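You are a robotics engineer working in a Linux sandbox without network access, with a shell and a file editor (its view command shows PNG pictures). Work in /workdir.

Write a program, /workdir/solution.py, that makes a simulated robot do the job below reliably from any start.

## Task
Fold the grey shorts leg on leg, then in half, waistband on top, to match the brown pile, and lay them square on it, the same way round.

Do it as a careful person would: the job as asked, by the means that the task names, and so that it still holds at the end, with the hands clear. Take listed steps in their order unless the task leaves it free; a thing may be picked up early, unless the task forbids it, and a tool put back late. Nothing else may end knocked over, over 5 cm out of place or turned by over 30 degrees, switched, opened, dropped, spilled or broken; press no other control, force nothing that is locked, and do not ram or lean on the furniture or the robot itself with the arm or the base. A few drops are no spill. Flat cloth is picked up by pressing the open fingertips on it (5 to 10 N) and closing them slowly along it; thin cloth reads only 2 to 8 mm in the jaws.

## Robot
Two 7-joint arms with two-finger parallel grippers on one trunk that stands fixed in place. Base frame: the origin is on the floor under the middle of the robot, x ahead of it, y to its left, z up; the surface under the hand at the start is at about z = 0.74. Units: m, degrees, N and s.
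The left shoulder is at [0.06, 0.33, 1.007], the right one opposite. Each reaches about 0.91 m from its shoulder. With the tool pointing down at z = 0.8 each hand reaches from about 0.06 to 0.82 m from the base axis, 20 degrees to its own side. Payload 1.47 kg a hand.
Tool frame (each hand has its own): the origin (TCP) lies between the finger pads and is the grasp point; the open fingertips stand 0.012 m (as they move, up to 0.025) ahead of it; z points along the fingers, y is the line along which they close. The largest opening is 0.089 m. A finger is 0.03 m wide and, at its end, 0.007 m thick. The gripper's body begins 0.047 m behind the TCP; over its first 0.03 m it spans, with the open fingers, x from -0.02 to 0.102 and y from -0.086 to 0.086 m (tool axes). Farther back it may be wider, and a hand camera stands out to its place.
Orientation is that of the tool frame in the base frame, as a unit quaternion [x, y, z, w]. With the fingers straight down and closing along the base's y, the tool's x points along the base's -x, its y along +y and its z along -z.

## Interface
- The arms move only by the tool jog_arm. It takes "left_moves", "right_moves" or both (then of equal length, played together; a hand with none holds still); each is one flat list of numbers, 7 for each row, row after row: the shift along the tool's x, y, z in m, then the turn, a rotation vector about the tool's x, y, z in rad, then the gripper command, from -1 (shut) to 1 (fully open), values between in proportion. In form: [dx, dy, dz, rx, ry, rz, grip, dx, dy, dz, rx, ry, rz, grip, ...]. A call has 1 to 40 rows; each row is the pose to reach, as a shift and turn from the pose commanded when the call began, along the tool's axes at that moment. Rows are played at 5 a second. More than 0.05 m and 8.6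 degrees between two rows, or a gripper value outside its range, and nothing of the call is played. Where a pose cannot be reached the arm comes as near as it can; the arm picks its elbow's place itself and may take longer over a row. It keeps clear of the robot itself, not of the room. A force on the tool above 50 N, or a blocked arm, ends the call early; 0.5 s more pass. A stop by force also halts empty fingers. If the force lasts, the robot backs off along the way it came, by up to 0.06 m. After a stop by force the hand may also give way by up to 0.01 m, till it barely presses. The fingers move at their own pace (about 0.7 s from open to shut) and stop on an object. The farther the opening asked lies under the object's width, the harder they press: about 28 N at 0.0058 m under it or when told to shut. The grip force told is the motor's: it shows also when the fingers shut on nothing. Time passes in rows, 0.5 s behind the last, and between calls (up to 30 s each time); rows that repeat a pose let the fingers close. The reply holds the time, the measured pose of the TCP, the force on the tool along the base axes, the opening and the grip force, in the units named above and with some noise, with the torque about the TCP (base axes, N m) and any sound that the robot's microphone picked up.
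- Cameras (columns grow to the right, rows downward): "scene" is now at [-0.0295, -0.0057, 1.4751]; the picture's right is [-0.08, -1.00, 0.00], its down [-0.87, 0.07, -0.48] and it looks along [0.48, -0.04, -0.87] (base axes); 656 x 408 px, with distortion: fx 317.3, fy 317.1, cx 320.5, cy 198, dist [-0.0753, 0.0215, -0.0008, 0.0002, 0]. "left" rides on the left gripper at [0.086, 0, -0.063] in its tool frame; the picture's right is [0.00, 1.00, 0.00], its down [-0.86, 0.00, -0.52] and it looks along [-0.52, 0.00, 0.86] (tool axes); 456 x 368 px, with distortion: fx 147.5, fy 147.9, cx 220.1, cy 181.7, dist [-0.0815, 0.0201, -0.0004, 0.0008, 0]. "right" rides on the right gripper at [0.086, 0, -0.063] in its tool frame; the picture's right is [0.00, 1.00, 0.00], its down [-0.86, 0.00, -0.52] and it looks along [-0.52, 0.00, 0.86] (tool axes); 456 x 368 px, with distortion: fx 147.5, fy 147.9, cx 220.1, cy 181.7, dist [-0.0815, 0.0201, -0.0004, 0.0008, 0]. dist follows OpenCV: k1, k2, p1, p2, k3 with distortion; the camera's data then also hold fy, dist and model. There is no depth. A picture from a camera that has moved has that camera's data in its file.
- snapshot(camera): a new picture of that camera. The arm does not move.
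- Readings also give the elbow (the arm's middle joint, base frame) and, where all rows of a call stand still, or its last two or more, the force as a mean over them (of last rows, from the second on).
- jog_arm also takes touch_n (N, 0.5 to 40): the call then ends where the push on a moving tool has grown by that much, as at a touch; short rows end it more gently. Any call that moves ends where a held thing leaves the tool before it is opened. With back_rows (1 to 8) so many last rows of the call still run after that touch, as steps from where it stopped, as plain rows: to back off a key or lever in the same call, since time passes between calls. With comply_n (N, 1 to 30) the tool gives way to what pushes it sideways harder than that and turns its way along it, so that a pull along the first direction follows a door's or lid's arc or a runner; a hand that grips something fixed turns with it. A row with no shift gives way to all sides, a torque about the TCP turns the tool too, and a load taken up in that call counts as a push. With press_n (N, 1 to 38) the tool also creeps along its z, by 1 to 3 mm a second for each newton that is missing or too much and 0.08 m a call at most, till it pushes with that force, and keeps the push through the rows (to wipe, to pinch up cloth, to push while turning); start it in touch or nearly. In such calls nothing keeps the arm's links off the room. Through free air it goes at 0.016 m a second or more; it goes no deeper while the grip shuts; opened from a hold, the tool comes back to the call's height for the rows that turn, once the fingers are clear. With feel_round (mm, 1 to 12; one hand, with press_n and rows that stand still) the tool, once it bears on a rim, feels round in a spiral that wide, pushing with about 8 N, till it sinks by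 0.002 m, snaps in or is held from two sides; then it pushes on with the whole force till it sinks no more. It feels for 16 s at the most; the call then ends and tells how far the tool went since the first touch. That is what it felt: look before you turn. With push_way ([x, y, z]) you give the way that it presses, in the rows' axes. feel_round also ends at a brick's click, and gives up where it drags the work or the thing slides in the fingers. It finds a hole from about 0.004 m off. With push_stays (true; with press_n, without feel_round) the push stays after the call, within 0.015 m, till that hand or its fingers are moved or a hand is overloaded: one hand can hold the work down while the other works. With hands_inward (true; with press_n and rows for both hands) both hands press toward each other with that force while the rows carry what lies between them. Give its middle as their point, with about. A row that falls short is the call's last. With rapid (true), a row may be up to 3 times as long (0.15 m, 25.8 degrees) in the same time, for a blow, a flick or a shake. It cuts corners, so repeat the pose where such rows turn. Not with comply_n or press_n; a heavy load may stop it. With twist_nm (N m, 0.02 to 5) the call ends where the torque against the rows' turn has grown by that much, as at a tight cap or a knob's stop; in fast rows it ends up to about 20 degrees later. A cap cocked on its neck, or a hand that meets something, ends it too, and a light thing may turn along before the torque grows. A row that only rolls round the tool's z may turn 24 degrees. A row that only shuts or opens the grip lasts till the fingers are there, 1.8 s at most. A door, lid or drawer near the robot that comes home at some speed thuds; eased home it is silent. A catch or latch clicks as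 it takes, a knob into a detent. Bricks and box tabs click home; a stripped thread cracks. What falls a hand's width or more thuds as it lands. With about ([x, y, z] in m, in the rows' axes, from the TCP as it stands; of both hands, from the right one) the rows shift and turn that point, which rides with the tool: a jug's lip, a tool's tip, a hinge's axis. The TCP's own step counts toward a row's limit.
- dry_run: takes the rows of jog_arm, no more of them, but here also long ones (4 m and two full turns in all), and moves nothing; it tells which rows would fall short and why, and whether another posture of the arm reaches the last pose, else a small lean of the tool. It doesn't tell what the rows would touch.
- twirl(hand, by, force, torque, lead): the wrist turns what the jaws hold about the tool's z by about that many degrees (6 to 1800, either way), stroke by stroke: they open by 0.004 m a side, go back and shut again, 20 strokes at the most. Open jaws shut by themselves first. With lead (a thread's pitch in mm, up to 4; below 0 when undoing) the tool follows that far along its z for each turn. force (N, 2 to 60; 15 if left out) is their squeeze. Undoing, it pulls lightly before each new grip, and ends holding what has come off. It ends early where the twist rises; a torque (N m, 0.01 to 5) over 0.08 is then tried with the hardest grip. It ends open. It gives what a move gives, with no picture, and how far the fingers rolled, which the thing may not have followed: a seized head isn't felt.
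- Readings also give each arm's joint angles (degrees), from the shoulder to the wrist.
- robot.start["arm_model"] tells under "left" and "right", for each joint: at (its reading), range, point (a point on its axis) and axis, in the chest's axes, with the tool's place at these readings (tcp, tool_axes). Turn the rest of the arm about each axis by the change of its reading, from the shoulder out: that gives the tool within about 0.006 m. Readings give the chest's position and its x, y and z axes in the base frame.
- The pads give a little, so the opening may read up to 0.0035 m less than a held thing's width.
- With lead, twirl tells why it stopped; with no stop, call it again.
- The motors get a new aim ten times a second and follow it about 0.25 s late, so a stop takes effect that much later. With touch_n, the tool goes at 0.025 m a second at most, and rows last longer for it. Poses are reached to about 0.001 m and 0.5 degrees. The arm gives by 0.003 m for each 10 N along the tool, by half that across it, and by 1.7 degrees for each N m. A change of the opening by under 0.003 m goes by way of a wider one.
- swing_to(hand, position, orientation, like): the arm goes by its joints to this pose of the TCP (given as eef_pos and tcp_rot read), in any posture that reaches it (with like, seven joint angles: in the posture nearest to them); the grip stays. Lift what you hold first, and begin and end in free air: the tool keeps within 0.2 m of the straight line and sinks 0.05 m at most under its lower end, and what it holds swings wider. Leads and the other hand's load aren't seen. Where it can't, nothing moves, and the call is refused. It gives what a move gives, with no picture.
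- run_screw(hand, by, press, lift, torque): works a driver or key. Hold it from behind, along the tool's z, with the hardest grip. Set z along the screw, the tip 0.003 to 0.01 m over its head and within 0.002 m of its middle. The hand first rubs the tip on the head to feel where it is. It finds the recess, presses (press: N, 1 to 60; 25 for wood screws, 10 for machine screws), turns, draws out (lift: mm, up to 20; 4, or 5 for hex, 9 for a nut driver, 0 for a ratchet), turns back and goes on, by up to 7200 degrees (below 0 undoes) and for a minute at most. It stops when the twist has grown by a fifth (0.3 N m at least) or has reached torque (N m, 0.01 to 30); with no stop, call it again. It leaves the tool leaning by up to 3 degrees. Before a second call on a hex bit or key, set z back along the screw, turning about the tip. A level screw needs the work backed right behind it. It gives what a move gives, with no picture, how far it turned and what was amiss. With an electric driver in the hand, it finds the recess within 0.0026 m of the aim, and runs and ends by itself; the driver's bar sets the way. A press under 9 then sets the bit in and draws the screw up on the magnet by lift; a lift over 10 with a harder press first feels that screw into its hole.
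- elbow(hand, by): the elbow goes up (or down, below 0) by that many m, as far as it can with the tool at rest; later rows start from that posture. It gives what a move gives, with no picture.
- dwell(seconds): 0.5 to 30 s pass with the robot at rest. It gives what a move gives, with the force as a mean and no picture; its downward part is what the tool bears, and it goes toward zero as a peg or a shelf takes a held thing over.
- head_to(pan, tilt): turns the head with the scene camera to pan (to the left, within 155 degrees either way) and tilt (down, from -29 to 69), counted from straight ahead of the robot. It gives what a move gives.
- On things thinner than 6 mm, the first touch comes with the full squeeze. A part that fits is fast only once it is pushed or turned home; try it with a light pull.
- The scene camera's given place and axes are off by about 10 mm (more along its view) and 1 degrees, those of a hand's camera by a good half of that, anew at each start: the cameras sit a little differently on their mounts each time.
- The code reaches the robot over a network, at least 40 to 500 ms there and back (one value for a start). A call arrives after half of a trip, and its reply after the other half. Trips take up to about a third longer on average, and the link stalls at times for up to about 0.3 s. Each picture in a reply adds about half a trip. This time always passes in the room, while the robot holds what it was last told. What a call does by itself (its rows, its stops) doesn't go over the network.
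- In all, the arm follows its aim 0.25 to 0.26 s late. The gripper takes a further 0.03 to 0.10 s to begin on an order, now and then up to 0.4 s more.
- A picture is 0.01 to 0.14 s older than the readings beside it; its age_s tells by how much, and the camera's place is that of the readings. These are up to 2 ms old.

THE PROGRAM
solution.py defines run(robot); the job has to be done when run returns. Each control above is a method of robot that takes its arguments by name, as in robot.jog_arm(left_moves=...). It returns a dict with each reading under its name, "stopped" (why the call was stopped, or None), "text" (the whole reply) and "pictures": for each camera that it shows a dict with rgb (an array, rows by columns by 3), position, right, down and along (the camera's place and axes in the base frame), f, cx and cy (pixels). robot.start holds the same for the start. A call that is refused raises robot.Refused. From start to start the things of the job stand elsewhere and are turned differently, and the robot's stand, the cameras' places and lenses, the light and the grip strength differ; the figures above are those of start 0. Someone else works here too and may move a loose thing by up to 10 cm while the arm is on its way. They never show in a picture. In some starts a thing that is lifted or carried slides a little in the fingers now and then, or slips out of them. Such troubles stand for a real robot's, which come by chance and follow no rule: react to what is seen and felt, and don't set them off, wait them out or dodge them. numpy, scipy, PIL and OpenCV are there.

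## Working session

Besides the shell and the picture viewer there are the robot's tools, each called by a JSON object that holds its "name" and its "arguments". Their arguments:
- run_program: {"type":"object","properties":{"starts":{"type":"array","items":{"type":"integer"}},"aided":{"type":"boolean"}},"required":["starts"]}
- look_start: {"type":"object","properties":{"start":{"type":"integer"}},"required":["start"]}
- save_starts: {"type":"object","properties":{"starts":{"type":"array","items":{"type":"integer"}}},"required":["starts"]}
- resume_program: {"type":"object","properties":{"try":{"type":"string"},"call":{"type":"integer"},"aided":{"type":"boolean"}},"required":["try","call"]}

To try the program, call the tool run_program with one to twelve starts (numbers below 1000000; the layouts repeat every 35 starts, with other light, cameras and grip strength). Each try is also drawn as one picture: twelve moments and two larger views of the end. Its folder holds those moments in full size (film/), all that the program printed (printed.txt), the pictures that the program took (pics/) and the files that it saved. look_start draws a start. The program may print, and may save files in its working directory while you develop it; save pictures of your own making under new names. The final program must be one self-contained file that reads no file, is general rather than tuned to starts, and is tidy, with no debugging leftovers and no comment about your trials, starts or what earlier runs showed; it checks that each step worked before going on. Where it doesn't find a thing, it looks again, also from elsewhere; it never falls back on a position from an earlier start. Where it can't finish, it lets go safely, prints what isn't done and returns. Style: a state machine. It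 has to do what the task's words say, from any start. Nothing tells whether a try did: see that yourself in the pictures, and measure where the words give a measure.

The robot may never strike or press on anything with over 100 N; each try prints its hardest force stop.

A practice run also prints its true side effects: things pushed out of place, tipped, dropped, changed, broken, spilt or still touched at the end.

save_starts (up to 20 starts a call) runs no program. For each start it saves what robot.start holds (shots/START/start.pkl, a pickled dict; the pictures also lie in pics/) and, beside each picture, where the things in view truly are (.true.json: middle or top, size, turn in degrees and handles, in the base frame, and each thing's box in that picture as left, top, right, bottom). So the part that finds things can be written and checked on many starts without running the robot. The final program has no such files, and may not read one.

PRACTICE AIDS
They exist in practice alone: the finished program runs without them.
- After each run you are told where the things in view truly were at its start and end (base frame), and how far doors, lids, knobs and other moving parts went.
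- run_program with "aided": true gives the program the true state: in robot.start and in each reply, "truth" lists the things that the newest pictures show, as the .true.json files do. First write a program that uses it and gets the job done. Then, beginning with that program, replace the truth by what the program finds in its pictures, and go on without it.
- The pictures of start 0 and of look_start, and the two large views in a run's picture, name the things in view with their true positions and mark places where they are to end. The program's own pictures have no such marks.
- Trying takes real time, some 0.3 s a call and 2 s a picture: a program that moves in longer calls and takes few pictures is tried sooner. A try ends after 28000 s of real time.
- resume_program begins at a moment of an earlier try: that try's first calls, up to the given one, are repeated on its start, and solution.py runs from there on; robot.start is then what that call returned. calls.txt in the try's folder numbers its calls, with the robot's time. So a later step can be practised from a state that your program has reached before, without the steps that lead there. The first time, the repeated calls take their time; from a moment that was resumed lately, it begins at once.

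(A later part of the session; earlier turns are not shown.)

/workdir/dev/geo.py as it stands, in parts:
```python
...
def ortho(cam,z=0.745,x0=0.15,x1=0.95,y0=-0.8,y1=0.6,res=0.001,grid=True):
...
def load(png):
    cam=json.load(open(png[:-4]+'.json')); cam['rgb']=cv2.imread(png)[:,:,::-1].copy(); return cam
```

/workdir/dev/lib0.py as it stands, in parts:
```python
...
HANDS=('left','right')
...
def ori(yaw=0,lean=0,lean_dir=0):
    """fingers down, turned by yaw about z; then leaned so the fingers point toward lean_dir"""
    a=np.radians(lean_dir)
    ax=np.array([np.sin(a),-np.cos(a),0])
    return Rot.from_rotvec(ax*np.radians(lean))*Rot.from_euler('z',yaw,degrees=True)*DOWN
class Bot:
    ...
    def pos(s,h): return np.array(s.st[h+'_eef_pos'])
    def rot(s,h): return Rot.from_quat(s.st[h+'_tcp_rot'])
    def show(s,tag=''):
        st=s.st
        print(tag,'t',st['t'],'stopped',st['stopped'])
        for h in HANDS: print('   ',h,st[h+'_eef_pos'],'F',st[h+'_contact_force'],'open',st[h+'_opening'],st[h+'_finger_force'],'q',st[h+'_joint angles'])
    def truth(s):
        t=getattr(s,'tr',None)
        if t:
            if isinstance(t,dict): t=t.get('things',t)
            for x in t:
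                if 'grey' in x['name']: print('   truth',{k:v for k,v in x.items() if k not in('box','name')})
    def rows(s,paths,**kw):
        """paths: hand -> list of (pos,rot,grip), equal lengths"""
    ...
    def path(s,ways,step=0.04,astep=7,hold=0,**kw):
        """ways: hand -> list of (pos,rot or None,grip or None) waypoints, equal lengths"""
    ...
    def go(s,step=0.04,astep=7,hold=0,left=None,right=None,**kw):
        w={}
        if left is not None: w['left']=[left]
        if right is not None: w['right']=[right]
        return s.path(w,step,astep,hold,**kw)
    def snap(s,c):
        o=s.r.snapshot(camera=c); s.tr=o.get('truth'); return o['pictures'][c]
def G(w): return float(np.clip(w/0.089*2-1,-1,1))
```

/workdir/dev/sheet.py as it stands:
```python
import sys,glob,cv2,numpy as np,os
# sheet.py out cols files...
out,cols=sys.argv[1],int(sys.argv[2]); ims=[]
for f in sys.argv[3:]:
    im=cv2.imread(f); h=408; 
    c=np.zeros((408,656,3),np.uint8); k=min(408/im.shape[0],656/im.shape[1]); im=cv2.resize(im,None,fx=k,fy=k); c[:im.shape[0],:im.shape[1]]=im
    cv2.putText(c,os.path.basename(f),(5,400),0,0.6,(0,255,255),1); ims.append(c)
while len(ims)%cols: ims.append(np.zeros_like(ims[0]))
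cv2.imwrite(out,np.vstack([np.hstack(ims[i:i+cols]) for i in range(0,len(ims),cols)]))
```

View /workdir/out/s.png

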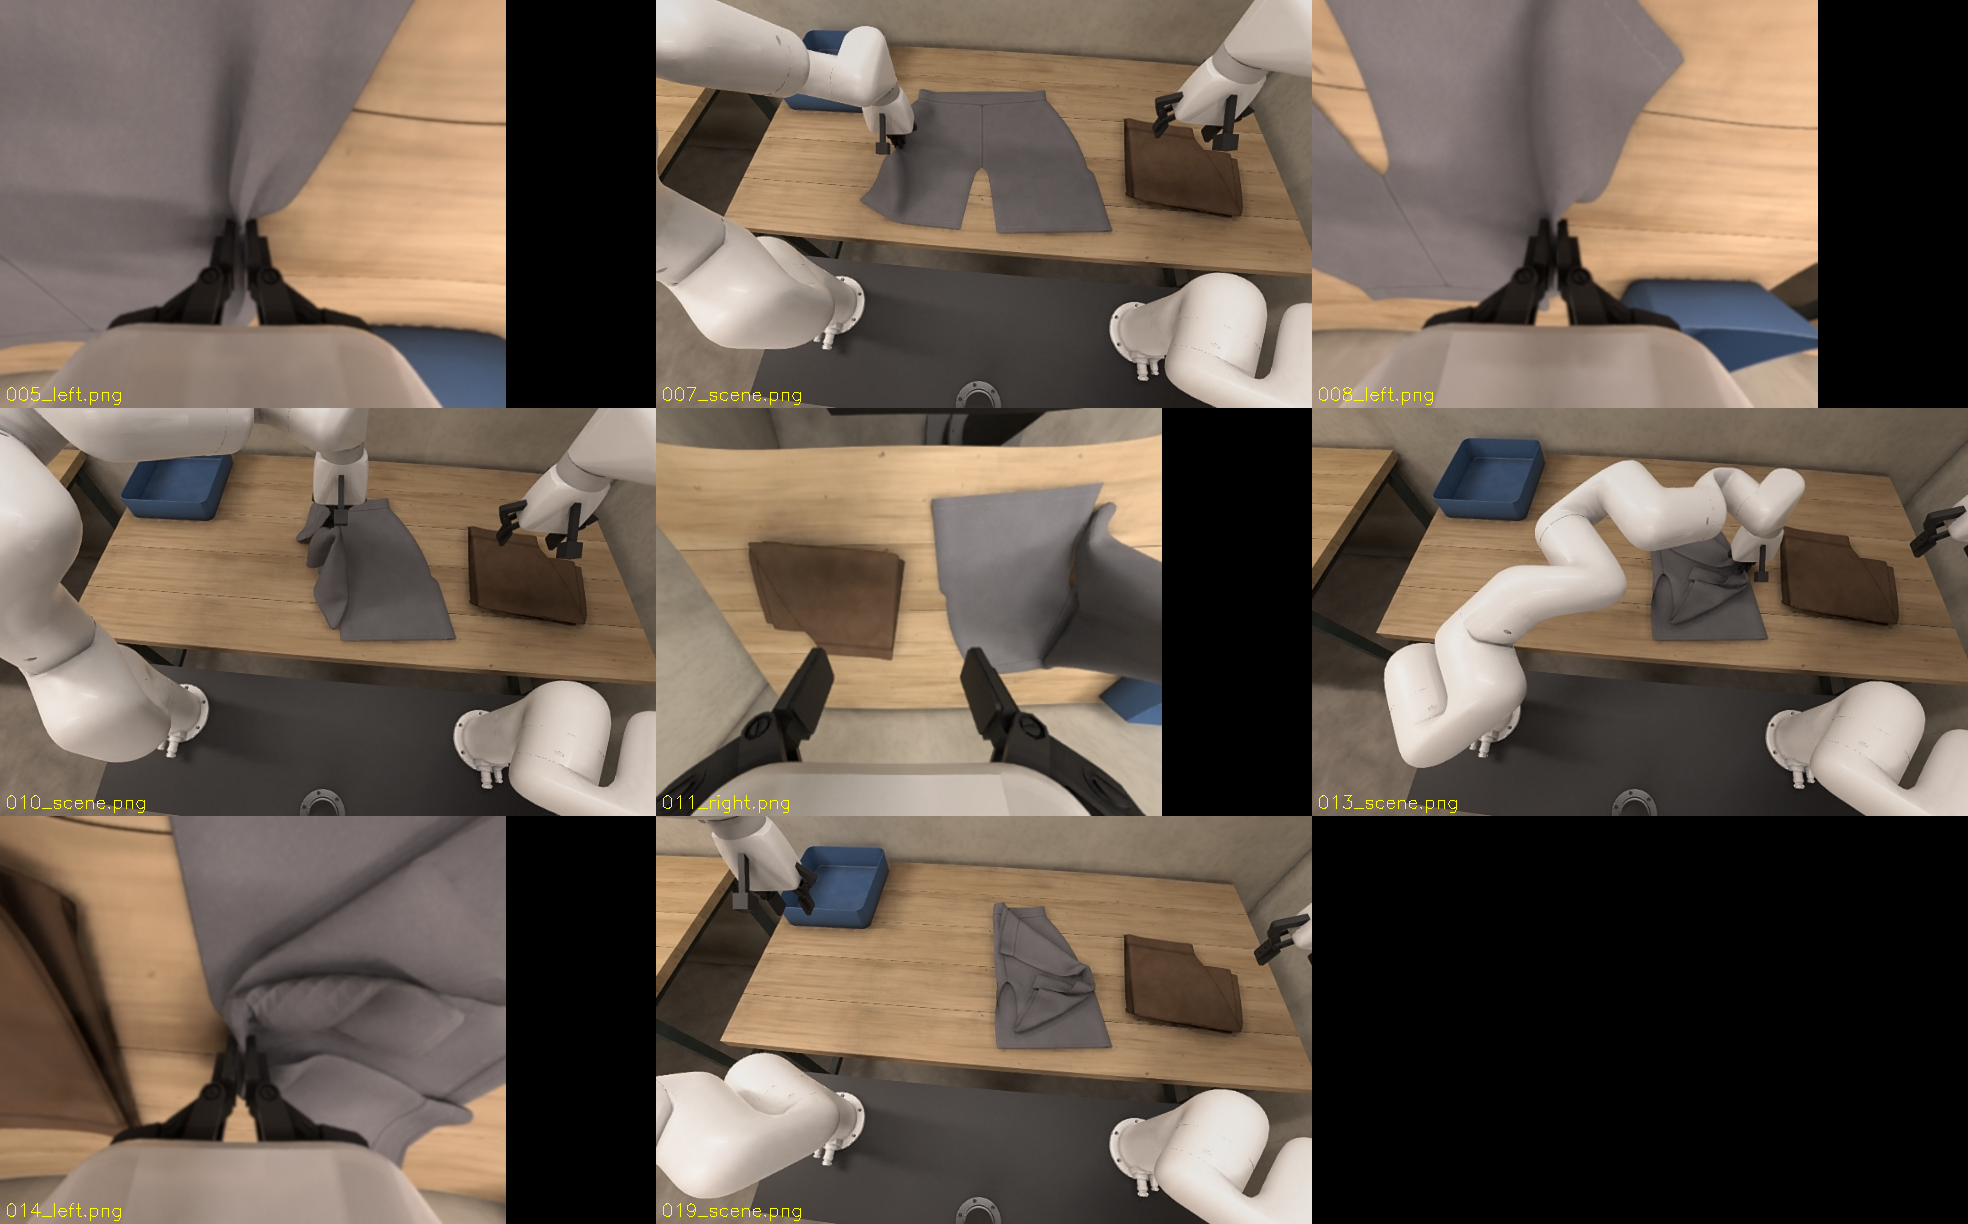

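```bash
cd /workdir; cat > dev/kin.py <<'E'
import pickle, numpy as np
from scipy.spatial.transform import Rotation as Rot
from scipy.optimize import least_squares
S=pickle.load(open('/workdir/shots/0/start.pkl','rb'))
CH=np.array([0,0,1.007])
def fk(h,q):
    m=S['arm_model'][h]; R=np.eye(3); t=np.zeros(3); pts=[]
    for i in range(7):
        a=np.array(m['axis'][i]); a/=np.linalg.norm(a); p=np.array(m['point'][i])
        pts.append(R@p+t+CH)
        Ri=Rot.from_rotvec(a*np.radians(q[i]-m['at'][i])).as_matrix()
        t=R@(p-Ri@p)+t; R=R@Ri
    return R@np.array(m['tcp'])+t+CH, R@np.array(m['tool_axes']).T, np.array(pts)
def ik(h,p,r,q0):
    m=S['arm_model'][h]; lo,hi=np.array(m['range']).T; Rt=r.as_matrix()
    def f(q):
        P,R,_=fk(h,q)
        return np.r_[(P-p)*1000,Rot.from_matrix(R@Rt.T).as_rotvec()*200,(q-q0)*0.003]
    o=least_squares(f,np.clip(q0,lo+1,hi-1),bounds=(lo,hi))
    return o.x,np.linalg.norm(o.fun[:3]),np.degrees(np.linalg.norm(o.fun[3:6])/200)
if __name__=='__main__':
    np.set_printoptions(precision=4,suppress=True)
    for h in('left','right'):
        P,R,pts=fk(h,np.zeros(7)); print(h,P,R,pts,sep='\n')
    print(fk('left',[54.5, 64.5, -2.7, 48.1, 2.7, 67.1, -123.6]))
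    for q4 in (0,10,15,20,25,30,40,50):
        P,R,pts=fk('left',[0,0,0,q4,0,0,0]); print(q4,np.linalg.norm(pts[4]-pts[0]))
E
python3 dev/kin.py
cat > dev/piles.py <<'E'
import json,glob,numpy as np
for i in range(35):
    seen={}
    for f in glob.glob(f'/workdir/shots/{i}/pics/*.true.json'):
        for x in json.load(open(f))['things']:
            if 'brown' in x['name']: seen[x['centre'][2]]=x
    if 0.764 in seen:
        x=seen[0.764]; a=np.radians(x['yaw']+90); c=np.array(x['centre'][:2]); u=np.array([np.cos(a),np.sin(a)]); v=np.array([-u[1],u[0]])
        fl=c+u*.139+v*.14; nl=c-u*.139+v*.14
        print(i,c,x['yaw']+90,'far-left',np.round(np.linalg.norm(fl-[.06,.33]),3),'near-left',np.round(np.linalg.norm(nl-[.06,.33]),3))
    else: print(i)
E
python3 dev/piles.py
```

```text
left
[-0.041   0.33    1.8894]
[[-1.      0.0001  0.0001]
 [-0.0001 -1.     -0.    ]
 [ 0.0001 -0.      1.    ]]
[[ 0.06    0.33    1.007 ]
 [ 0.06    0.33    1.007 ]
 [ 0.0601  0.33    1.3   ]
 [ 0.1125  0.33    1.3   ]
 [ 0.035   0.33    1.6425]
 [ 0.035   0.33    1.6425]
 [-0.041   0.33    1.7396]]
right
[-0.0413 -0.33    1.8893]
[[-1.     -0.0002 -0.0001]
 [ 0.0002 -1.      0.    ]
 [-0.0001  0.      1.    ]]
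[[ 0.06   -0.33    1.007 ]
 [ 0.06   -0.33    1.007 ]
 [ 0.06   -0.33    1.3   ]
 [ 0.1124 -0.33    1.3   ]
 [ 0.0349 -0.33    1.6425]
 [ 0.0349 -0.33    1.6425]
 [-0.0412 -0.33    1.7395]]
(array([ 0.4846, -0.2397,  0.7796]), array([[-0.9974, -0.0716,  0.0029],
       [-0.0716,  0.9974, -0.0053],
       [-0.0026, -0.0055, -1.    ]]), array([[ 0.06  ,  0.33  ,  1.007 ],
       [ 0.06  ,  0.33  ,  1.007 ],
       [ 0.2136,  0.1147,  1.1331],
       [ 0.2287,  0.0978,  1.0858],
       [ 0.4374, -0.1783,  1.026 ],
       [ 0.4374, -0.1783,  1.026 ],
       [ 0.4841, -0.2389,  0.9294]]))
0 0.6360420648796681
10 0.6447902112940768
15 0.6473397028082828
20 0.6486654107108893
25 0.6487647595857384
30 0.6476375564475972
40 0.6417146325326275
50 0.6309426666773724
0
1
2
3
4 [ 0.496 -0.514] -5.0 far-left 0.926 near-left 0.759
5 [ 0.522 -0.528] -5.0 far-left 0.954 near-left 0.782
6
7
8 [ 0.506 -0.485] -1.0 far-left 0.897 near-left 0.74
9
10 [ 0.473 -0.492] 7.0 far-left 0.854 near-left 0.746
11 [ 0.454 -0.537] 12.0 far-left 0.862 near-left 0.793
12 [ 0.466 -0.531] 14.0 far-left 0.857 near-left 0.795
13 [ 0.503 -0.488] 5.0 far-left 0.876 near-left 0.75
14
15
16 [ 0.39  -0.505] -4.0 far-left 0.852 near-left 0.715
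17 [ 0.523 -0.489] -3.0 far-left 0.918 near-left 0.749
18 [ 0.494 -0.59 ] 16.0 far-left 0.915 near-left 0.864
19
20
21 [ 0.455 -0.493] 2.0 far-left 0.86 near-left 0.732
22
23 [ 0.455 -0.5  ] -3.0 far-left 0.883 near-left 0.732
24 [ 0.515 -0.463] -12.0 far-left 0.924 near-left 0.717
25 [ 0.472 -0.528] -17.0 far-left 0.963 near-left 0.755
26
27 [ 0.473 -0.527] -17.0 far-left 0.963 near-left 0.754
28 [ 0.467 -0.395] 6.0 far-left 0.78 near-left 0.652
29 [ 0.5   -0.505] -7.0 far-left 0.929 near-left 0.75
30 [ 0.45  -0.534] 18.0 far-left 0.838 near-left 0.803
31
32 [ 0.534 -0.532] 18.0 far-left 0.887 near-left 0.828
33 [ 0.42  -0.463] 8.0 far-left 0.795 near-left 0.704
34 [ 0.475 -0.472] 17.0 far-left 0.807 near-left 0.749
```

```bash
cd /workdir; cat >> dev/lib0.py <<'E'
TIP=0.022
def tcp(tip,r): return np.asarray(tip,float)-r.apply([0,0,TIP])
def tip_of(b,h): return b.pos(h)+b.rot(h).apply([0,0,TIP])
def pinch(b,h,spot,r,w0,inner=None,force=7,z0=0.762,n=8):
    """spot: xy of the middle of the open jaws; inner: unit xy toward the finger that stays put"""
    b.go(**{h:(tcp([*spot,z0],r),r,G(w0))},step=0.03)
    b.go(**{h:(tcp([*spot,0.73],r),r,None)},step=0.01,touch_n=3)
    p=b.pos(h); rows=[(p,r,G(w0))]*3
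    sh=np.zeros(3) if inner is None else np.r_[inner,0]
    for w in np.linspace(w0,0,n+1)[1:]:
        rows.append((p+sh*(w0-max(w,0.006))/2,r,G(w)))
    rows+=[rows[-1]]*2
    b.rows({h:rows},press_n=force)
    b.show('pinch '+h)
E
cat > dev/e2.py <<'E'
def run(robot):
    b=Bot(robot); t0=time.time()
    a=np.radians(4); c=np.array([0.503,0.02]); u=np.array([np.cos(a),np.sin(a)]); v=np.array([-u[1],u[0]])
    P=lambda s,t,z=None: (c+u*s+v*t) if z is None else np.r_[c+u*s+v*t,z]
    b.go(left=([0.40,0.62,1.05],ori(100),None),right=([0.32,-0.05,0.95],ori(4),None))
    b.go(right=(P(-0.215,0.30,0.85),ori(4),G(0.05)),left=([0.45,0.62,1.05],ori(184),None))
    b.snap('right')
    pinch(b,'right',P(-0.215,0.317-0.017),ori(4),0.05,-v)
    b.snap('right')
    r=ori(4,40,94)
    b.go(right=(tcp(P(-0.215,0.275,0.80),r),r,None),step=0.02)
    b.show('tilt'); b.snap('right'); b.truth()
    b.path({'left':[([0.6,0.45,1.05],None,None),(P(0.22,0.18,0.87),ori(184),G(0.05))]})
    b.show('over waist'); b.snap('left')
    pinch(b,'left',P(0.218,0.195-0.017),ori(184),0.05,-v)
    b.snap('left'); b.truth()
    L=[];R=[]
    for f in np.linspace(0.1,1,10):
        an=np.pi*f
        rl=ori(184-20*f,35*f,-20); rr=ori(4,40-5*f,94)
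        L.append((tcp(P(0.218,0.165*np.cos(an),0.755+0.012*f+0.13*np.sin(an)),rl),rl,None))
        R.append((tcp(P(-0.215,0.287*np.cos(an),0.755+0.012*f+0.22*np.sin(an)),rr),rr,None))
    b.path({'left':L[:5],'right':R[:5]},step=0.03); b.show('top'); b.snap('scene'); b.truth()
    b.path({'left':L[5:],'right':R[5:]},step=0.03); b.show('down'); b.snap('scene'); b.truth(); b.snap('left'); b.snap('right')
    b.go(left=(None,None,G(0.035)),right=(None,None,G(0.035)),hold=2)
    b.go(left=(b.pos('left')+[0,-0.0,0.1],None,None),right=(b.pos('right')+[0,-0.05,0.1],None,None),step=0.025)
    b.snap('left'); b.snap('right')
    b.go(left=([0.5,0.35,1.05],ori(120),None),right=([0.45,-0.45,1.05],ori(-30),None))
    b.snap('scene'); b.truth(); print(time.time()-t0)
E
cat dev/lib0.py dev/e2.py > solution.py
```

```text
(no output)
```

{"name": "run_program", "arguments": {"starts": [4], "aided": true}}

```text
start 4: the program ran to its end; ended at 47 s after 27 calls; force stops 0; side effects: none; picture: runs/006_start4/film.png
truly, at the start (base frame, m): grey work shorts middle [0.503, 0.02, 0.743], its own corners (two of the hem, then the upper outer ends) [[0.244, 0.32, 0.746], [0.288, -0.313, 0.746], [0.758, -0.161, 0.747], [0.73, 0.231, 0.751]], the middle of its top edge [0.744, 0.037, 0.742], 100% lying open; folded brown shorts middle [0.496, -0.514, 0.764], turned -95.0 degrees; folded brown shorts middle [0.502, -0.508, 0.748], turned -98.0 degrees
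truly, at the end (base frame, m): grey work shorts middle [0.516, -0.131, 0.746], its own corners (two of the hem, then the upper outer ends) [[0.305, -0.329, 0.755], [0.29, -0.304, 0.742], [0.755, -0.147, 0.743], [0.756, -0.172, 0.767]], the middle of its top edge [0.743, 0.007, 0.763], 52% lying open; folded brown shorts middle [0.496, -0.514, 0.764], turned -95.0 degrees; folded brown shorts middle [0.502, -0.508, 0.748], turned -98.0 degrees; blue wash basket middle [0.76, 0.53, 0.78], turned -90.0 degrees
, 0.2159, 0.8711] F [0.6, -0.4, 0.4] open 0.0498 0.0 q [35.5, 50.9, -42.5, 69.1, 33.1, 71.9, -1.8]
    right [0.2692, 0.2631, 0.8119] F [0.4, -0.6, -0.9] open 0.0034 27.6 q [41.1, 34.9, 34.7, 115.5, 53.4, -1.2, -173.0]
STOP stopped in row 4 (left hand): the force on the tool changed by as much as was asked; the commanded pose now lies on the row's line, as far along as the tool got
pinch left t 30.3 stopped None
    left [0.7113, 0.1916, 0.7683] F [-1.7, 2.0, 8.8] open 0.0082 27.7 q [36.2, 59.5, -38.9, 71.0, 37.5, 61.7, -2.2]
    right [0.2694, 0.2628, 0.8118] F [1.4, -0.3, 0.2] open 0.0034 27.7 q [41.0, 34.9, 34.8, 115.5, 53.4, -1.3, -173.1]
   truth {'centre': [0.5, 0.024, 0.745], 'corners': [[0.245, 0.285, 0.785], [0.29, -0.312, 0.745], [0.754, -0.154, 0.745], [0.725, 0.198, 0.741]], 'top_z': 0.806, 'own_corners': [[0.247, 0.277, 0.795], [0.29, -0.312, 0.745], [0.754, -0.154, 0.745], [0.725, 0.198, 0.741]], 'lies_open': 0.96, 'neck': [0.739, 0.044, 0.742]}
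top t 34.7 stopped None
    left [0.7134, 0.0371, 0.9075] F [-1.1, 0.6, -0.7] open 0.006 22.2 q [50.8, 46.8, -40.2, 74.2, 33.9, 52.5, 1.6]
    right [0.2904, -0.0097, 0.9983] F [1.0, -0.1, -0.6] open 0.0034 27.6 q [26.6, -32.6, 13.6, 149.9, 51.7, 50.0, -174.9]
   truth {'centre': [0.506, -0.041, 0.794], 'corners': [[0.268, 0.036, 0.753], [0.291, -0.305, 0.745], [0.755, -0.147, 0.745], [0.739, 0.06, 0.762]], 'top_z': 0.992, 'own_corners': [[0.269, 0.004, 0.98], [0.291, -0.305, 0.745], [0.755, -0.147, 0.745], [0.733, 0.035, 0.883]], 'lies_open': 0.58, 'neck': [0.741, 0.05, 0.745]}
down t 38.5 stopped None
    left [0.7209, -0.1265, 0.7861] F [-3.2, -0.8, 0.3] open 0.006 22.0 q [56.6, 69.2, -34.4, 62.5, 37.4, 23.7, 5.4]
    right [0.3095, -0.2926, 0.7862] F [3.0, 0.1, -0.3] open 0.0034 28.2 q [57.1, -55.3, -94.1, 164.5, -39.4, 43.4, -175.6]
   truth {'centre': [0.515, -0.126, 0.748], 'corners': [[0.267, -0.022, 0.75], [0.29, -0.304, 0.744], [0.755, -0.147, 0.744], [0.742, 0.022, 0.754]], 'top_z': 0.79, 'own_corners': [[0.288, -0.281, 0.768], [0.29, -0.304, 0.744], [0.755, -0.147, 0.744], [0.746, -0.133, 0.768]], 'lies_open': 0.47, 'neck': [0.744, 0.006, 0.765]}
   truth {'centre': [0.516, -0.131, 0.746], 'corners': [[0.266, -0.022, 0.748], [0.305, -0.333, 0.742], [0.757, -0.171, 0.758], [0.742, 0.024, 0.753]], 'top_z': 0.773, 'own_corners': [[0.305, -0.329, 0.755], [0.29, -0.304, 0.742], [0.755, -0.147, 0.743], [0.756, -0.172, 0.767]], 'lies_open': 0.52, 'neck': [0.743, 0.007, 0.763]}
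218.99064683914185
```

```bash
cd /workdir; cut -c1-200 runs/006_start4/printed.txt | head -24; python3 dev/sheet.py out/s.png 3 $(ls runs/006_start4/pics/*.png | grep -v 000_); cat runs/006_start4/calls.txt | tr '\n' ';'
```

```text
STOP stopped in row 4 (right hand): the force on the tool changed by as much as was asked; the commanded pose now lies on the row's line, as far along as the tool got
pinch right t 18.1 stopped None
    left [0.45, 0.6204, 1.0497] F [-0.5, -0.3, 0.2] open 0.0887 0.1 q [31.9, 3.6, -70.4, 101.8, 3.4, 76.9, -35.5]
    right [0.2707, 0.2851, 0.7684] F [1.4, 2.0, 6.5] open 0.008 8.0 q [88.3, 51.0, -24.2, 79.2, 23.3, 53.7, -125.7]
tilt t 20.2 stopped None
    left [0.4498, 0.6205, 1.0496] F [0.3, -0.7, -0.9] open 0.0887 0.2 q [31.9, 3.6, -70.4, 101.9, 3.3, 76.9, -35.4]
    right [0.2692, 0.2629, 0.8122] F [0.8, -0.8, 0.1] open 0.0034 27.8 q [41.4, 34.7, 34.4, 115.5, 53.5, -1.1, -172.9]
   truth {'centre': [0.499, 0.023, 0.745], 'corners': [[0.246, 0.284, 0.784], [0.289, -0.313, 0.744], [0.754, -0.157, 0.745], [0.723, 0.237, 0.749]], 'top_z': 0.805, 'own_corners': [[0.249, 0.276, 0.7
over waist t 23.9 stopped None
    left [0.7098, 0.2159, 0.8711] F [0.6, -0.4, 0.4] open 0.0498 0.0 q [35.5, 50.9, -42.5, 69.1, 33.1, 71.9, -1.8]
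    right [0.2692, 0.2631, 0.8119] F [0.4, -0.6, -0.9] open 0.0034 27.6 q [41.1, 34.9, 34.7, 115.5, 53.4, -1.2, -173.0]
STOP stopped in row 4 (left hand): the force on the tool changed by as much as was asked; the commanded pose now lies on the row's line, as far along as the tool got
pinch left t 30.3 stopped None
    left [0.7113, 0.1916, 0.7683] F [-1.7, 2.0, 8.8] open 0.0082 27.7 q [36.2, 59.5, -38.9, 71.0, 37.5, 61.7, -2.2]
    right [0.2694, 0.2628, 0.8118] F [1.4, -0.3, 0.2] open 0.0034 27.7 q [41.0, 34.9, 34.8, 115.5, 53.4, -1.3, -173.1]
   truth {'centre': [0.5, 0.024, 0.745], 'corners': [[0.245, 0.285, 0.785], [0.29, -0.312, 0.745], [0.754, -0.154, 0.745], [0.725, 0.198, 0.741]], 'top_z': 0.806, 'own_corners': [[0.247, 0.277, 0.795]
top t 34.7 stopped None
    left [0.7134, 0.0371, 0.9075] F [-1.1, 0.6, -0.7] open 0.006 22.2 q [50.8, 46.8, -40.2, 74.2, 33.9, 52.5, 1.6]
    right [0.2904, -0.0097, 0.9983] F [1.0, -0.1, -0.6] open 0.0034 27.6 q [26.6, -32.6, 13.6, 149.9, 51.7, 50.0, -174.9]
   truth {'centre': [0.506, -0.041, 0.794], 'corners': [[0.268, 0.036, 0.753], [0.291, -0.305, 0.745], [0.755, -0.147, 0.745], [0.739, 0.06, 0.762]], 'top_z': 0.992, 'own_corners': [[0.269, 0.004, 0.9
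down t 38.5 stopped None
    left [0.7209, -0.1265, 0.7861] F [-3.2, -0.8, 0.3] open 0.006 22.0 q [56.6, 69.2, -34.4, 62.5, 37.4, 23.7, 5.4]
    right [0.3095, -0.2926, 0.7862] F [3.0, 0.1, -0.3] open 0.0034 28.2 q [57.1, -55.3, -94.1, 164.5, -39.4, 43.4, -175.6]
   truth {'centre': [0.515, -0.126, 0.748], 'corners': [[0.267, -0.022, 0.75], [0.29, -0.304, 0.744], [0.755, -0.147, 0.744], [0.742, 0.022, 0.754]], 'top_z': 0.79, 'own_corners': [[0.288, -0.281, 0.7
1 3.6 s jog_arm;2 6.8 s jog_arm;3 6.9 s snapshot;4 8.3 s jog_arm;5 10.1 s jog_arm;6 18.1 s jog_arm;7 18.2 s snapshot;8 20.2 s jog_arm;9 20.3 s snapshot;10 23.9 s jog_arm;11 24.0 s snapshot;12 25.4 s jog_arm;13 27.1 s jog_arm;14 30.3 s jog_arm;15 30.4 s snapshot;16 34.7 s jog_arm;17 34.8 s snapshot;18 38.5 s jog_arm;19 38.6 s snapshot;20 38.8 s snapshot;21 38.9 s snapshot;22 41.3 s jog_arm;23 43.1 s jog_arm;24 43.2 s snapshot;25 43.4 s snapshot;26 46.9 s jog_arm;27 47.0 s snapshot;
```

View /workdir/out/s.png

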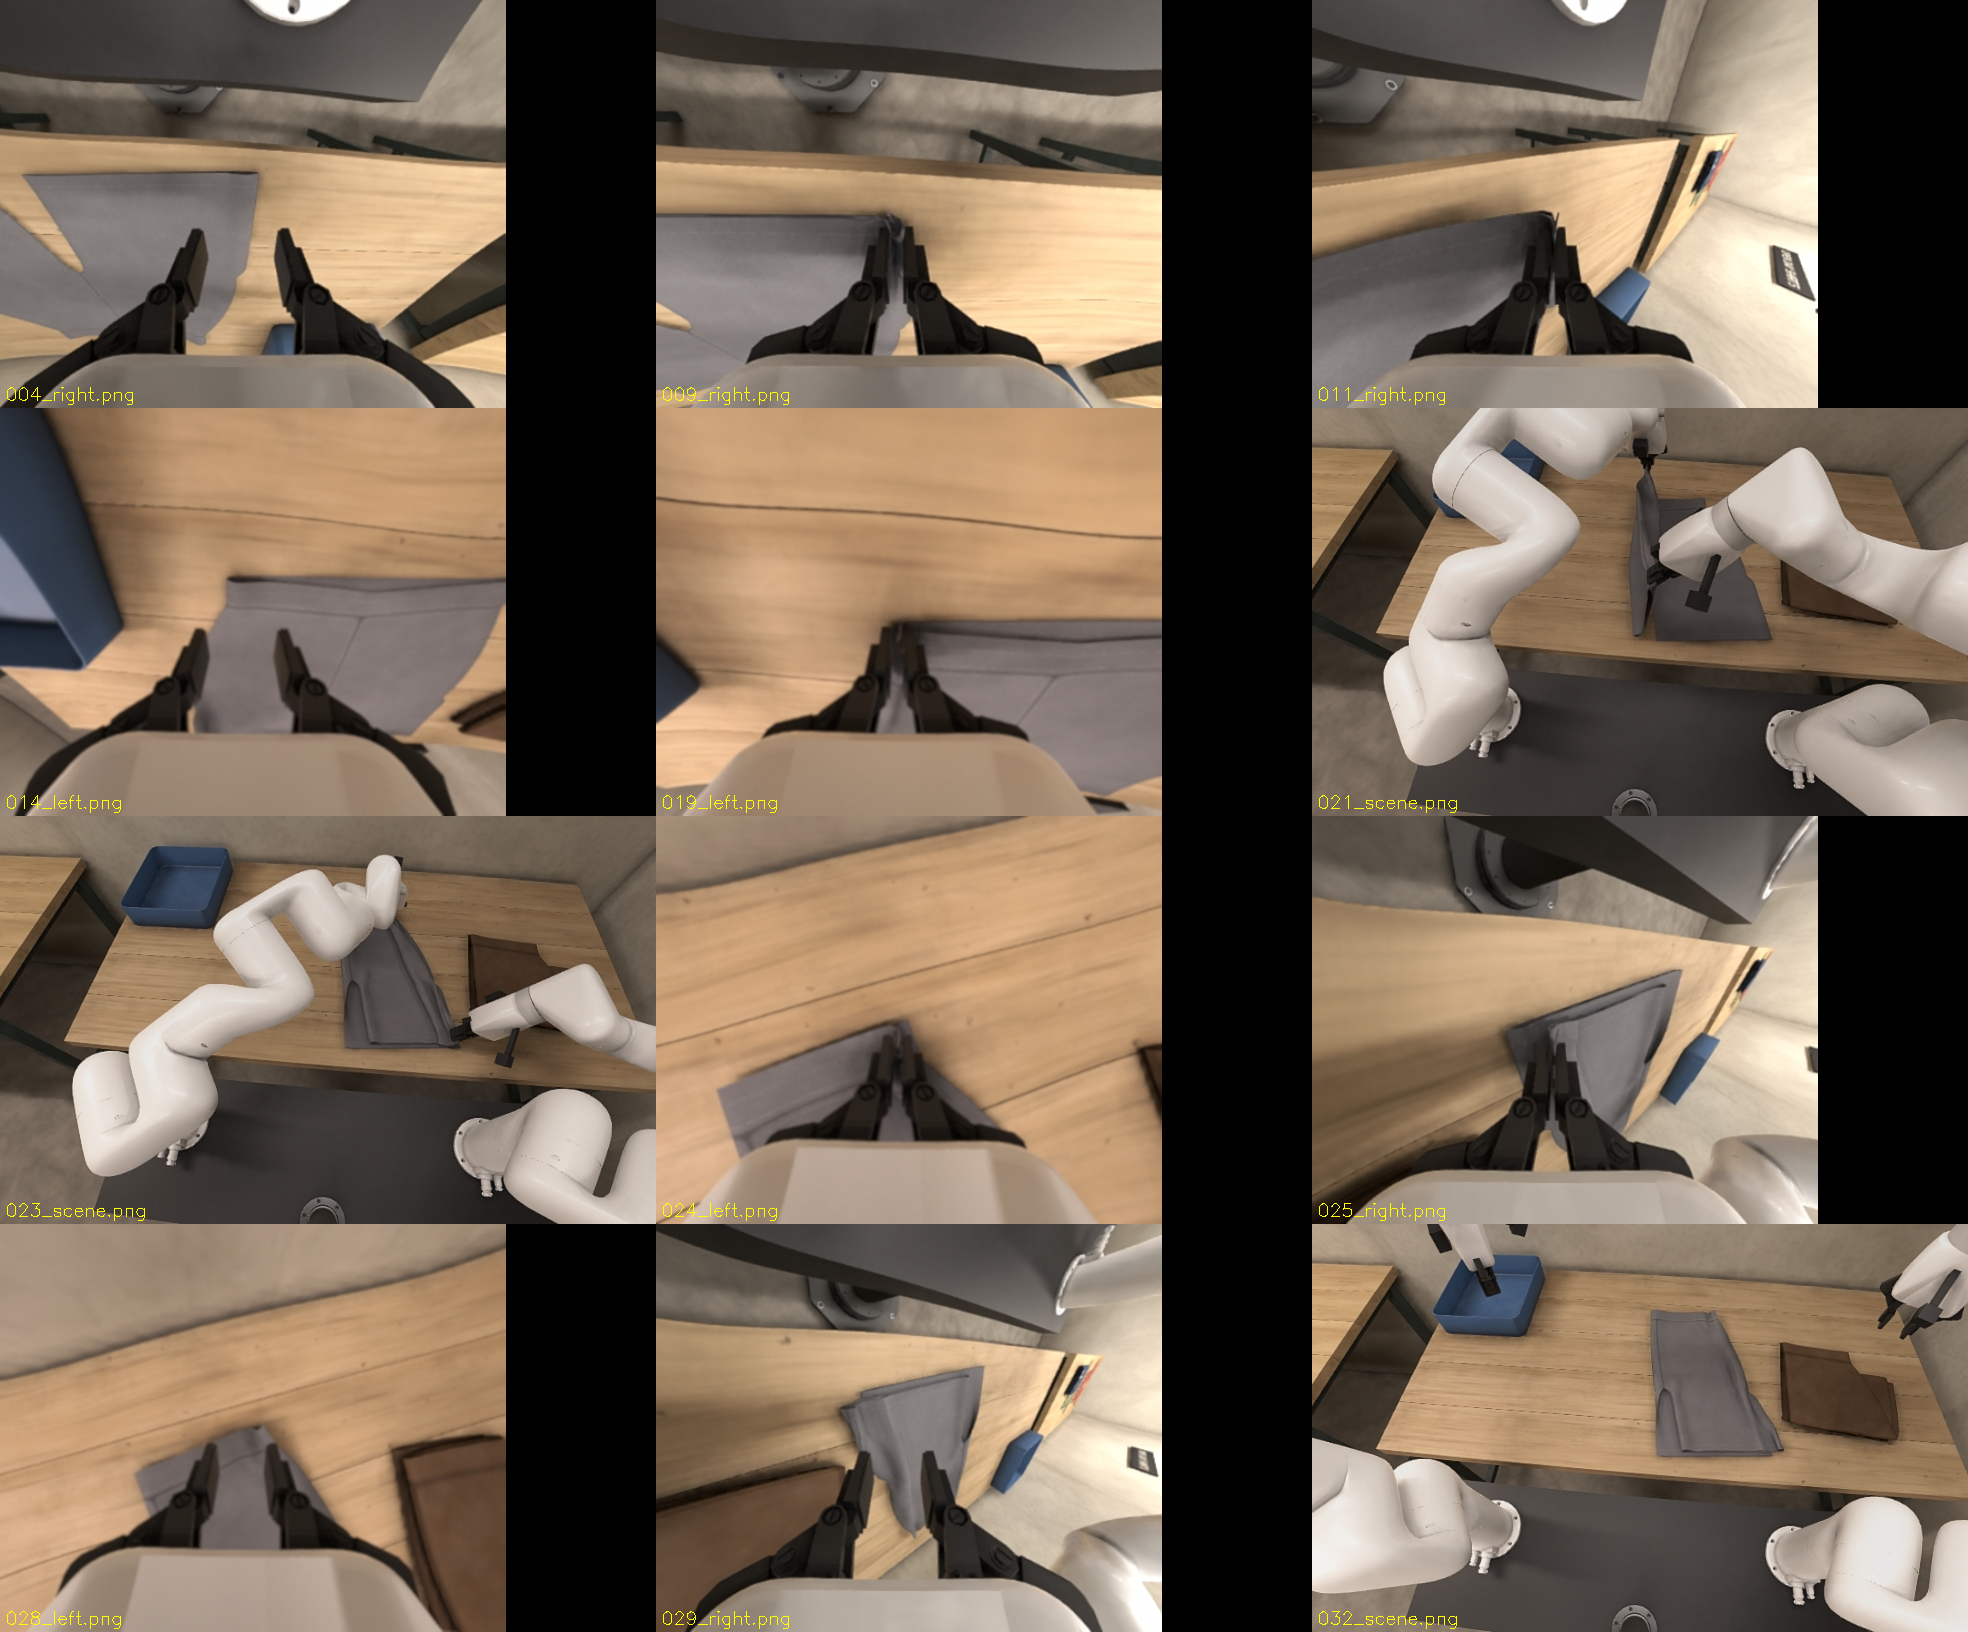

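```bash
cd /workdir; cat > dev/ov.py <<'E'
import sys; sys.path.insert(0,'/workdir/dev')
from geo import *
# ov.py z x0 x1 y0 y1 files
z,x0,x1,y0,y1=map(float,sys.argv[1:6])
cv2.imwrite('/workdir/out/o.png',np.hstack([ortho(load(f),z,x0,x1,y0,y1) for f in sys.argv[6:]]))
E
python3 dev/ov.py 0.748 0.2 0.85 -0.45 0.1 runs/006_start4/pics/032_scene.png runs/006_start4/pics/029_right.png runs/006_start4/pics/028_left.png
```

```text
(no output)
```

View /workdir/out/o.png

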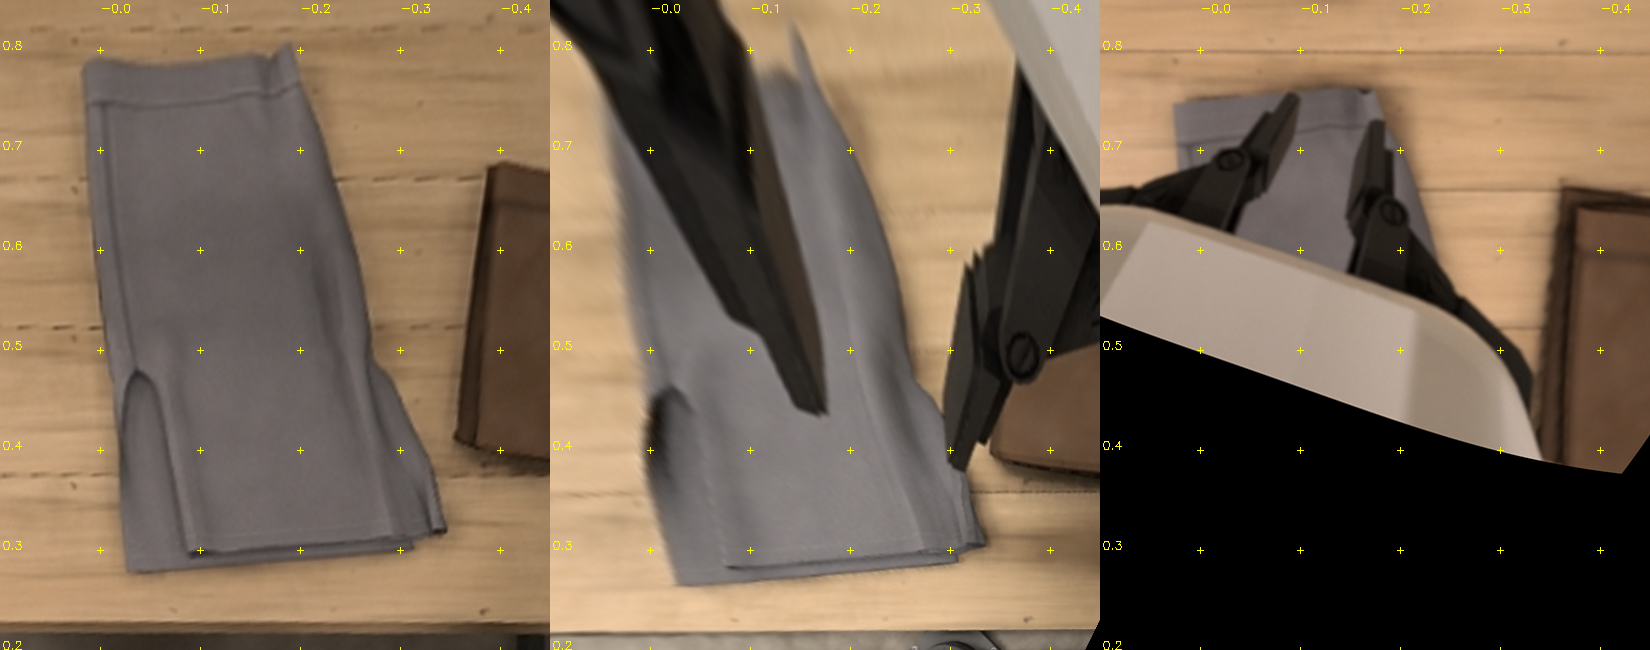

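```bash
cd /workdir; cat >> dev/lib0.py <<'E'
SH={'left':np.array([0.06,0.33,1.007]),'right':np.array([0.06,-0.33,1.007])}
WMAX=0.640
def unit(v): v=np.asarray(v,float); return v/np.linalg.norm(v)
def wrist_dist(h,tip,d):
    f=np.asarray(tip)-d*(0.247+TIP)-SH[h]; a=f@d
    return np.hypot(a,np.linalg.norm(f-a*d)-0.076)
def best_dir(h,tip):
    d=np.asarray(tip)-SH[h]; az=np.arctan2(d[1],d[0]); el=np.arctan2(d[2],np.hypot(d[0],d[1]))-np.radians(16)
    return np.array([np.cos(az)*np.cos(el),np.sin(az)*np.cos(el),np.sin(el)])
def aim(h,tip,yaw,lean=0,lean_dir=0):
    a,l=np.radians([lean_dir,lean]); d0=np.array([np.cos(a)*np.sin(l),np.sin(a)*np.sin(l),-np.cos(l)]); d1=best_dir(h,tip)
    for f in np.linspace(0,1,101):
        d=unit(d0*(1-f)+d1*f)
        if wrist_dist(h,tip,d)<=WMAX-0.012*(1-f): break
    r=ori(yaw,np.degrees(np.arccos(-d[2])),np.degrees(np.arctan2(d[1],d[0])))
    return tcp(tip,r),r,None
def spin(b,yaws):
    """roll about tool z, by base yaw amounts"""
    n=int(np.ceil(max(abs(y) for y in yaws.values())/22))
    for h in yaws: pass
    for part in range(2):
        b.rows({h:[(b.pos(h),b.rot(h)*Rot.from_rotvec([0,0,-np.radians(y)/2*(k+1)/((n+1)//2)]),b.grip[h]) for k in range((n+1)//2)] for h,y in yaws.items()})
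def pinch2(b,spots,rots,w0,force=7,z0=0.775,n=10):
    b.go(**{h:(tcp([*spots[h],z0],rots[h]),rots[h],G(w0)) for h in spots},step=0.03)
    b.go(**{h:(tcp([*spots[h],0.73],rots[h]),rots[h],None) for h in spots},step=0.01,touch_n=3)
    b.show('touch')
    b.rows({h:[(b.pos(h),rots[h],G(w0))]*4 for h in spots},press_n=force)
    b.show('press')
    b.rows({h:[(b.pos(h),rots[h],G(w)) for w in [*np.linspace(w0,0,n+1),0,0]] for h in spots},press_n=force)
    b.show('pinch2')
E
cat > dev/e3.py <<'E'
def run(robot):
    b=Bot(robot); t0=time.time()
    a=np.radians(4); c=np.array([0.503,0.02]); u=np.array([np.cos(a),np.sin(a)]); v=np.array([-u[1],u[0]])
    P=lambda s,t,z=None: (c+u*s+v*t) if z is None else np.r_[c+u*s+v*t,z]
    spin(b,{'left':170,'right':-170})
    b.go(left=([0.40,0.62,1.05],ori(184),None),right=([0.32,-0.05,0.95],ori(-176),None))
    b.go(right=(P(-0.215,0.30,0.85),ori(-176),G(0.05)))
    b.snap('right')
    pinch(b,'right',P(-0.215,0.317-0.017),ori(-176),0.05,-v)
    r=ori(-176,40,94)
    b.go(right=(tcp(P(-0.215,0.275,0.78),r),r,None),step=0.02)
    b.show('tilt')
    b.path({'left':[([0.6,0.45,1.05],None,None),(P(0.22,0.18,0.87),ori(184),G(0.05))]})
    b.show('over waist')
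    pinch(b,'left',P(0.218,0.195-0.017),ori(184),0.05,-v)
    L=[];R=[]
    for f in np.linspace(0.1,1,10):
        an=np.pi*f
        L.append(aim('left',P(0.212,0.160*np.cos(an)+0.022*f,0.755+0.012*f+0.13*np.sin(an)),184-20*f))
        R.append(aim('right',P(-0.215,0.282*np.cos(an)+0.025*f,0.755+0.012*f+0.22*np.sin(an)),-176,40-5*f,94))
    b.path({'left':L,'right':R},step=0.03); b.show('down'); b.snap('scene'); b.truth()
    b.go(left=(None,None,G(0.035)),right=(None,None,G(0.035)),hold=2)
    b.go(left=(b.pos('left')+[-0.02,0.02,0.1],None,None),right=(b.pos('right')+[0,-0.05,0.1],None,None),step=0.025)
    b.go(left=([0.5,0.2,1.05],ori(94),None),right=([0.45,-0.40,1.05],ori(-266),None))
    b.snap('scene'); b.truth(); b.snap('left'); b.snap('right'); print(time.time()-t0)
    # second fold
    c=c+v*0.01
    uf=-0.022
    b.go(left=(P(uf,-0.02,0.87),ori(94),G(0.06)),right=(P(uf,-0.25,0.87),ori(94),G(0.06)))
    pinch2(b,{'left':P(uf,-0.02),'right':P(uf,-0.25)},{'left':ori(94),'right':ori(94)},0.06)
    b.snap('left'); b.snap('right')
    b.go(left=aim('left',P(uf,-0.02,0.9),94),right=aim('right',P(uf,-0.25,0.9),94),step=0.02)
    b.show('half up'); b.snap('scene'); b.truth()
    b.go(left=aim('left',P(uf,-0.02,1.07),94),right=aim('right',P(uf,-0.25,1.07),94),step=0.03)
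    b.show('up'); b.snap('scene'); b.truth(); print(time.time()-t0)
    a=np.radians(-5); c=np.array([0.496,-0.514]); u=np.array([np.cos(a),np.sin(a)]); v=np.array([-u[1],u[0]])
    l0,r0=tip_of(b,'left'),tip_of(b,'right')
    l1,r1=P(0.125,0.148,1.07),P(0.125,-0.082,1.07)
    b.path({'left':[aim('left',l0+(l1-l0)*f,94-9*f,35*f,-10) for f in np.linspace(0.1,1,10)],'right':[aim('right',r0+(r1-r0)*f,94-9*f,35*f,-5) for f in np.linspace(0.1,1,10)]},step=0.03,hold=3)
    print('aim',l1,tip_of(b,'left'))
    b.show('over'); b.snap('scene'); b.truth()
    W=[(0.125,0.148,1.03)]+[(0.125-0.25*f,0.148-0.01*min(1,3*f),1.03-0.235*f) for f in np.linspace(0.1,1,10)]
    L=[aim('left',P(s,t,z),85,45,-10) for s,t,z in W]; R=[aim('right',P(s,t-0.23,z),85,45,-5) for s,t,z in W]
    b.path({'left':L[:5],'right':R[:5]},step=0.02); b.show('lay'); b.snap('scene'); b.truth()
    b.path({'left':L[5:],'right':R[5:]},step=0.02); b.show('laid'); b.snap('scene'); b.truth()
    b.go(left=(None,None,G(0.035)),right=(None,None,G(0.035)),hold=2)
    b.go(**{h:(b.pos(h)-b.rot(h).apply([0,0,0.08])+[0,0,0.02],None,None) for h in HANDS},step=0.025)
    b.go(left=([0.4,0.1,1.05],ori(94),None),right=([0.45,-0.50,1.1],ori(94),None))
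    b.snap('scene'); b.truth(); b.snap('right'); print(time.time()-t0)
E
cat dev/lib0.py dev/e3.py > solution.py
```

```text
(no output)
```

{"name": "run_program", "arguments": {"starts": [4], "aided": true}}

```text
start 4: the program ran to its end; ended at 90 s after 43 calls; force stops 0; side effects: none; picture: runs/007_start4/film.png
truly, at the start (base frame, m): grey work shorts middle [0.503, 0.02, 0.743], its own corners (two of the hem, then the upper outer ends) [[0.244, 0.32, 0.746], [0.288, -0.313, 0.746], [0.758, -0.161, 0.747], [0.73, 0.231, 0.751]], the middle of its top edge [0.744, 0.037, 0.742], 100% lying open; folded brown shorts middle [0.496, -0.514, 0.764], turned -95.0 degrees; folded brown shorts middle [0.502, -0.508, 0.748], turned -98.0 degrees
truly, at the end (base frame, m): grey work shorts middle [0.488, -0.496, 0.784], its own corners (two of the hem, then the upper outer ends) [[0.523, -0.589, 0.773], [0.564, -0.661, 0.761], [0.632, -0.564, 0.774], [0.634, -0.531, 0.805]], the middle of its top edge [0.638, -0.367, 0.782], 30% lying open; folded brown shorts middle [0.495, -0.514, 0.764], turned -95.0 degrees; folded brown shorts middle [0.502, -0.508, 0.748], turned -98.0 degrees
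ners': [[0.469, -0.282, 0.86], [0.502, -0.268, 1.02], [0.567, 0.005, 0.847], [0.425, -0.018, 0.871]], 'top_z': 1.09, 'own_corners': [[0.426, -0.188, 0.879], [0.469, -0.282, 0.86], [0.516, -0.165, 0.816], [0.554, -0.134, 0.828]], 'lies_open': 0.11, 'neck': [0.55, 0.016, 0.842]}
378.54103922843933
aim [ 0.63342339 -0.37745765  1.07      ] [ 0.63297684 -0.37795748  1.06949737]
over t 74.9 stopped None
    left [0.6188, -0.3629, 1.077] F [1.0, -1.0, -1.7] open 0.0032 10.4 q [59.2, 62.1, -17.7, 43.6, 15.2, 5.9, -47.4]
    right [0.6013, -0.6048, 1.0867] F [-0.7, 1.7, -1.7] open 0.0041 27.9 q [-47.7, 2.6, 17.3, 107.3, 21.9, 40.1, 51.5]
   truth {'centre': [0.628, -0.495, 0.967], 'corners': [[0.561, -0.593, 0.875], [0.613, -0.653, 1.019], [0.73, -0.424, 0.873], [0.616, -0.374, 1.084]], 'top_z': 1.092, 'own_corners': [[0.568, -0.581, 0.869], [0.584, -0.655, 0.858], [0.637, -0.538, 0.822], [0.675, -0.5, 0.84]], 'lies_open': 0.09, 'neck': [0.73, -0.424, 0.873]}
lay t 78.1 stopped None
    left [0.5168, -0.3722, 0.9506] F [0.0, -0.6, -0.9] open 0.0032 10.7 q [82.0, 65.6, -45.5, 51.1, 8.9, 33.5, -26.9]
    right [0.4975, -0.608, 0.951] F [0.0, 0.3, -0.6] open 0.0041 27.8 q [-47.8, -5.1, 13.3, 137.4, 73.9, 21.9, -3.9]
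   truth {'centre': [0.557, -0.501, 0.84], 'corners': [[0.517, -0.384, 0.952], [0.516, -0.666, 0.85], [0.569, -0.671, 0.775], [0.674, -0.369, 0.761]], 'top_z': 0.955, 'own_corners': [[0.524, -0.589, 0.773], [0.555, -0.656, 0.757], [0.658, -0.557, 0.741], [0.681, -0.538, 0.757]], 'lies_open': 0.18, 'neck': [0.667, -0.363, 0.756]}
laid t 82.8 stopped None
    left [0.3878, -0.365, 0.8292] F [-0.7, -0.8, -0.3] open 0.0032 10.7 q [65.6, 60.8, 15.7, 58.8, -67.7, 57.4, 13.6]
    right [0.36, -0.5937, 0.823] F [0.6, -0.2, -0.2] open 0.0041 28.2 q [-43.7, -3.5, -6.3, 155.2, 101.7, 30.6, -48.8]
   truth {'centre': [0.488, -0.496, 0.786], 'corners': [[0.371, -0.626, 0.811], [0.571, -0.657, 0.774], [0.638, -0.368, 0.785], [0.398, -0.367, 0.82]], 'top_z': 0.829, 'own_corners': [[0.523, -0.589, 0.774], [0.564, -0.661, 0.761], [0.632, -0.564, 0.775], [0.635, -0.537, 0.802]], 'lies_open': 0.29, 'neck': [0.638, -0.368, 0.785]}
   truth {'centre': [0.488, -0.496, 0.784], 'corners': [[0.367, -0.627, 0.796], [0.571, -0.657, 0.774], [0.638, -0.367, 0.782], [0.389, -0.364, 0.805]], 'top_z': 0.814, 'own_corners': [[0.523, -0.589, 0.773], [0.564, -0.661, 0.761], [0.632, -0.564, 0.774], [0.634, -0.531, 0.805]], 'lies_open': 0.3, 'neck': [0.638, -0.367, 0.782]}
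496.7206106185913
```

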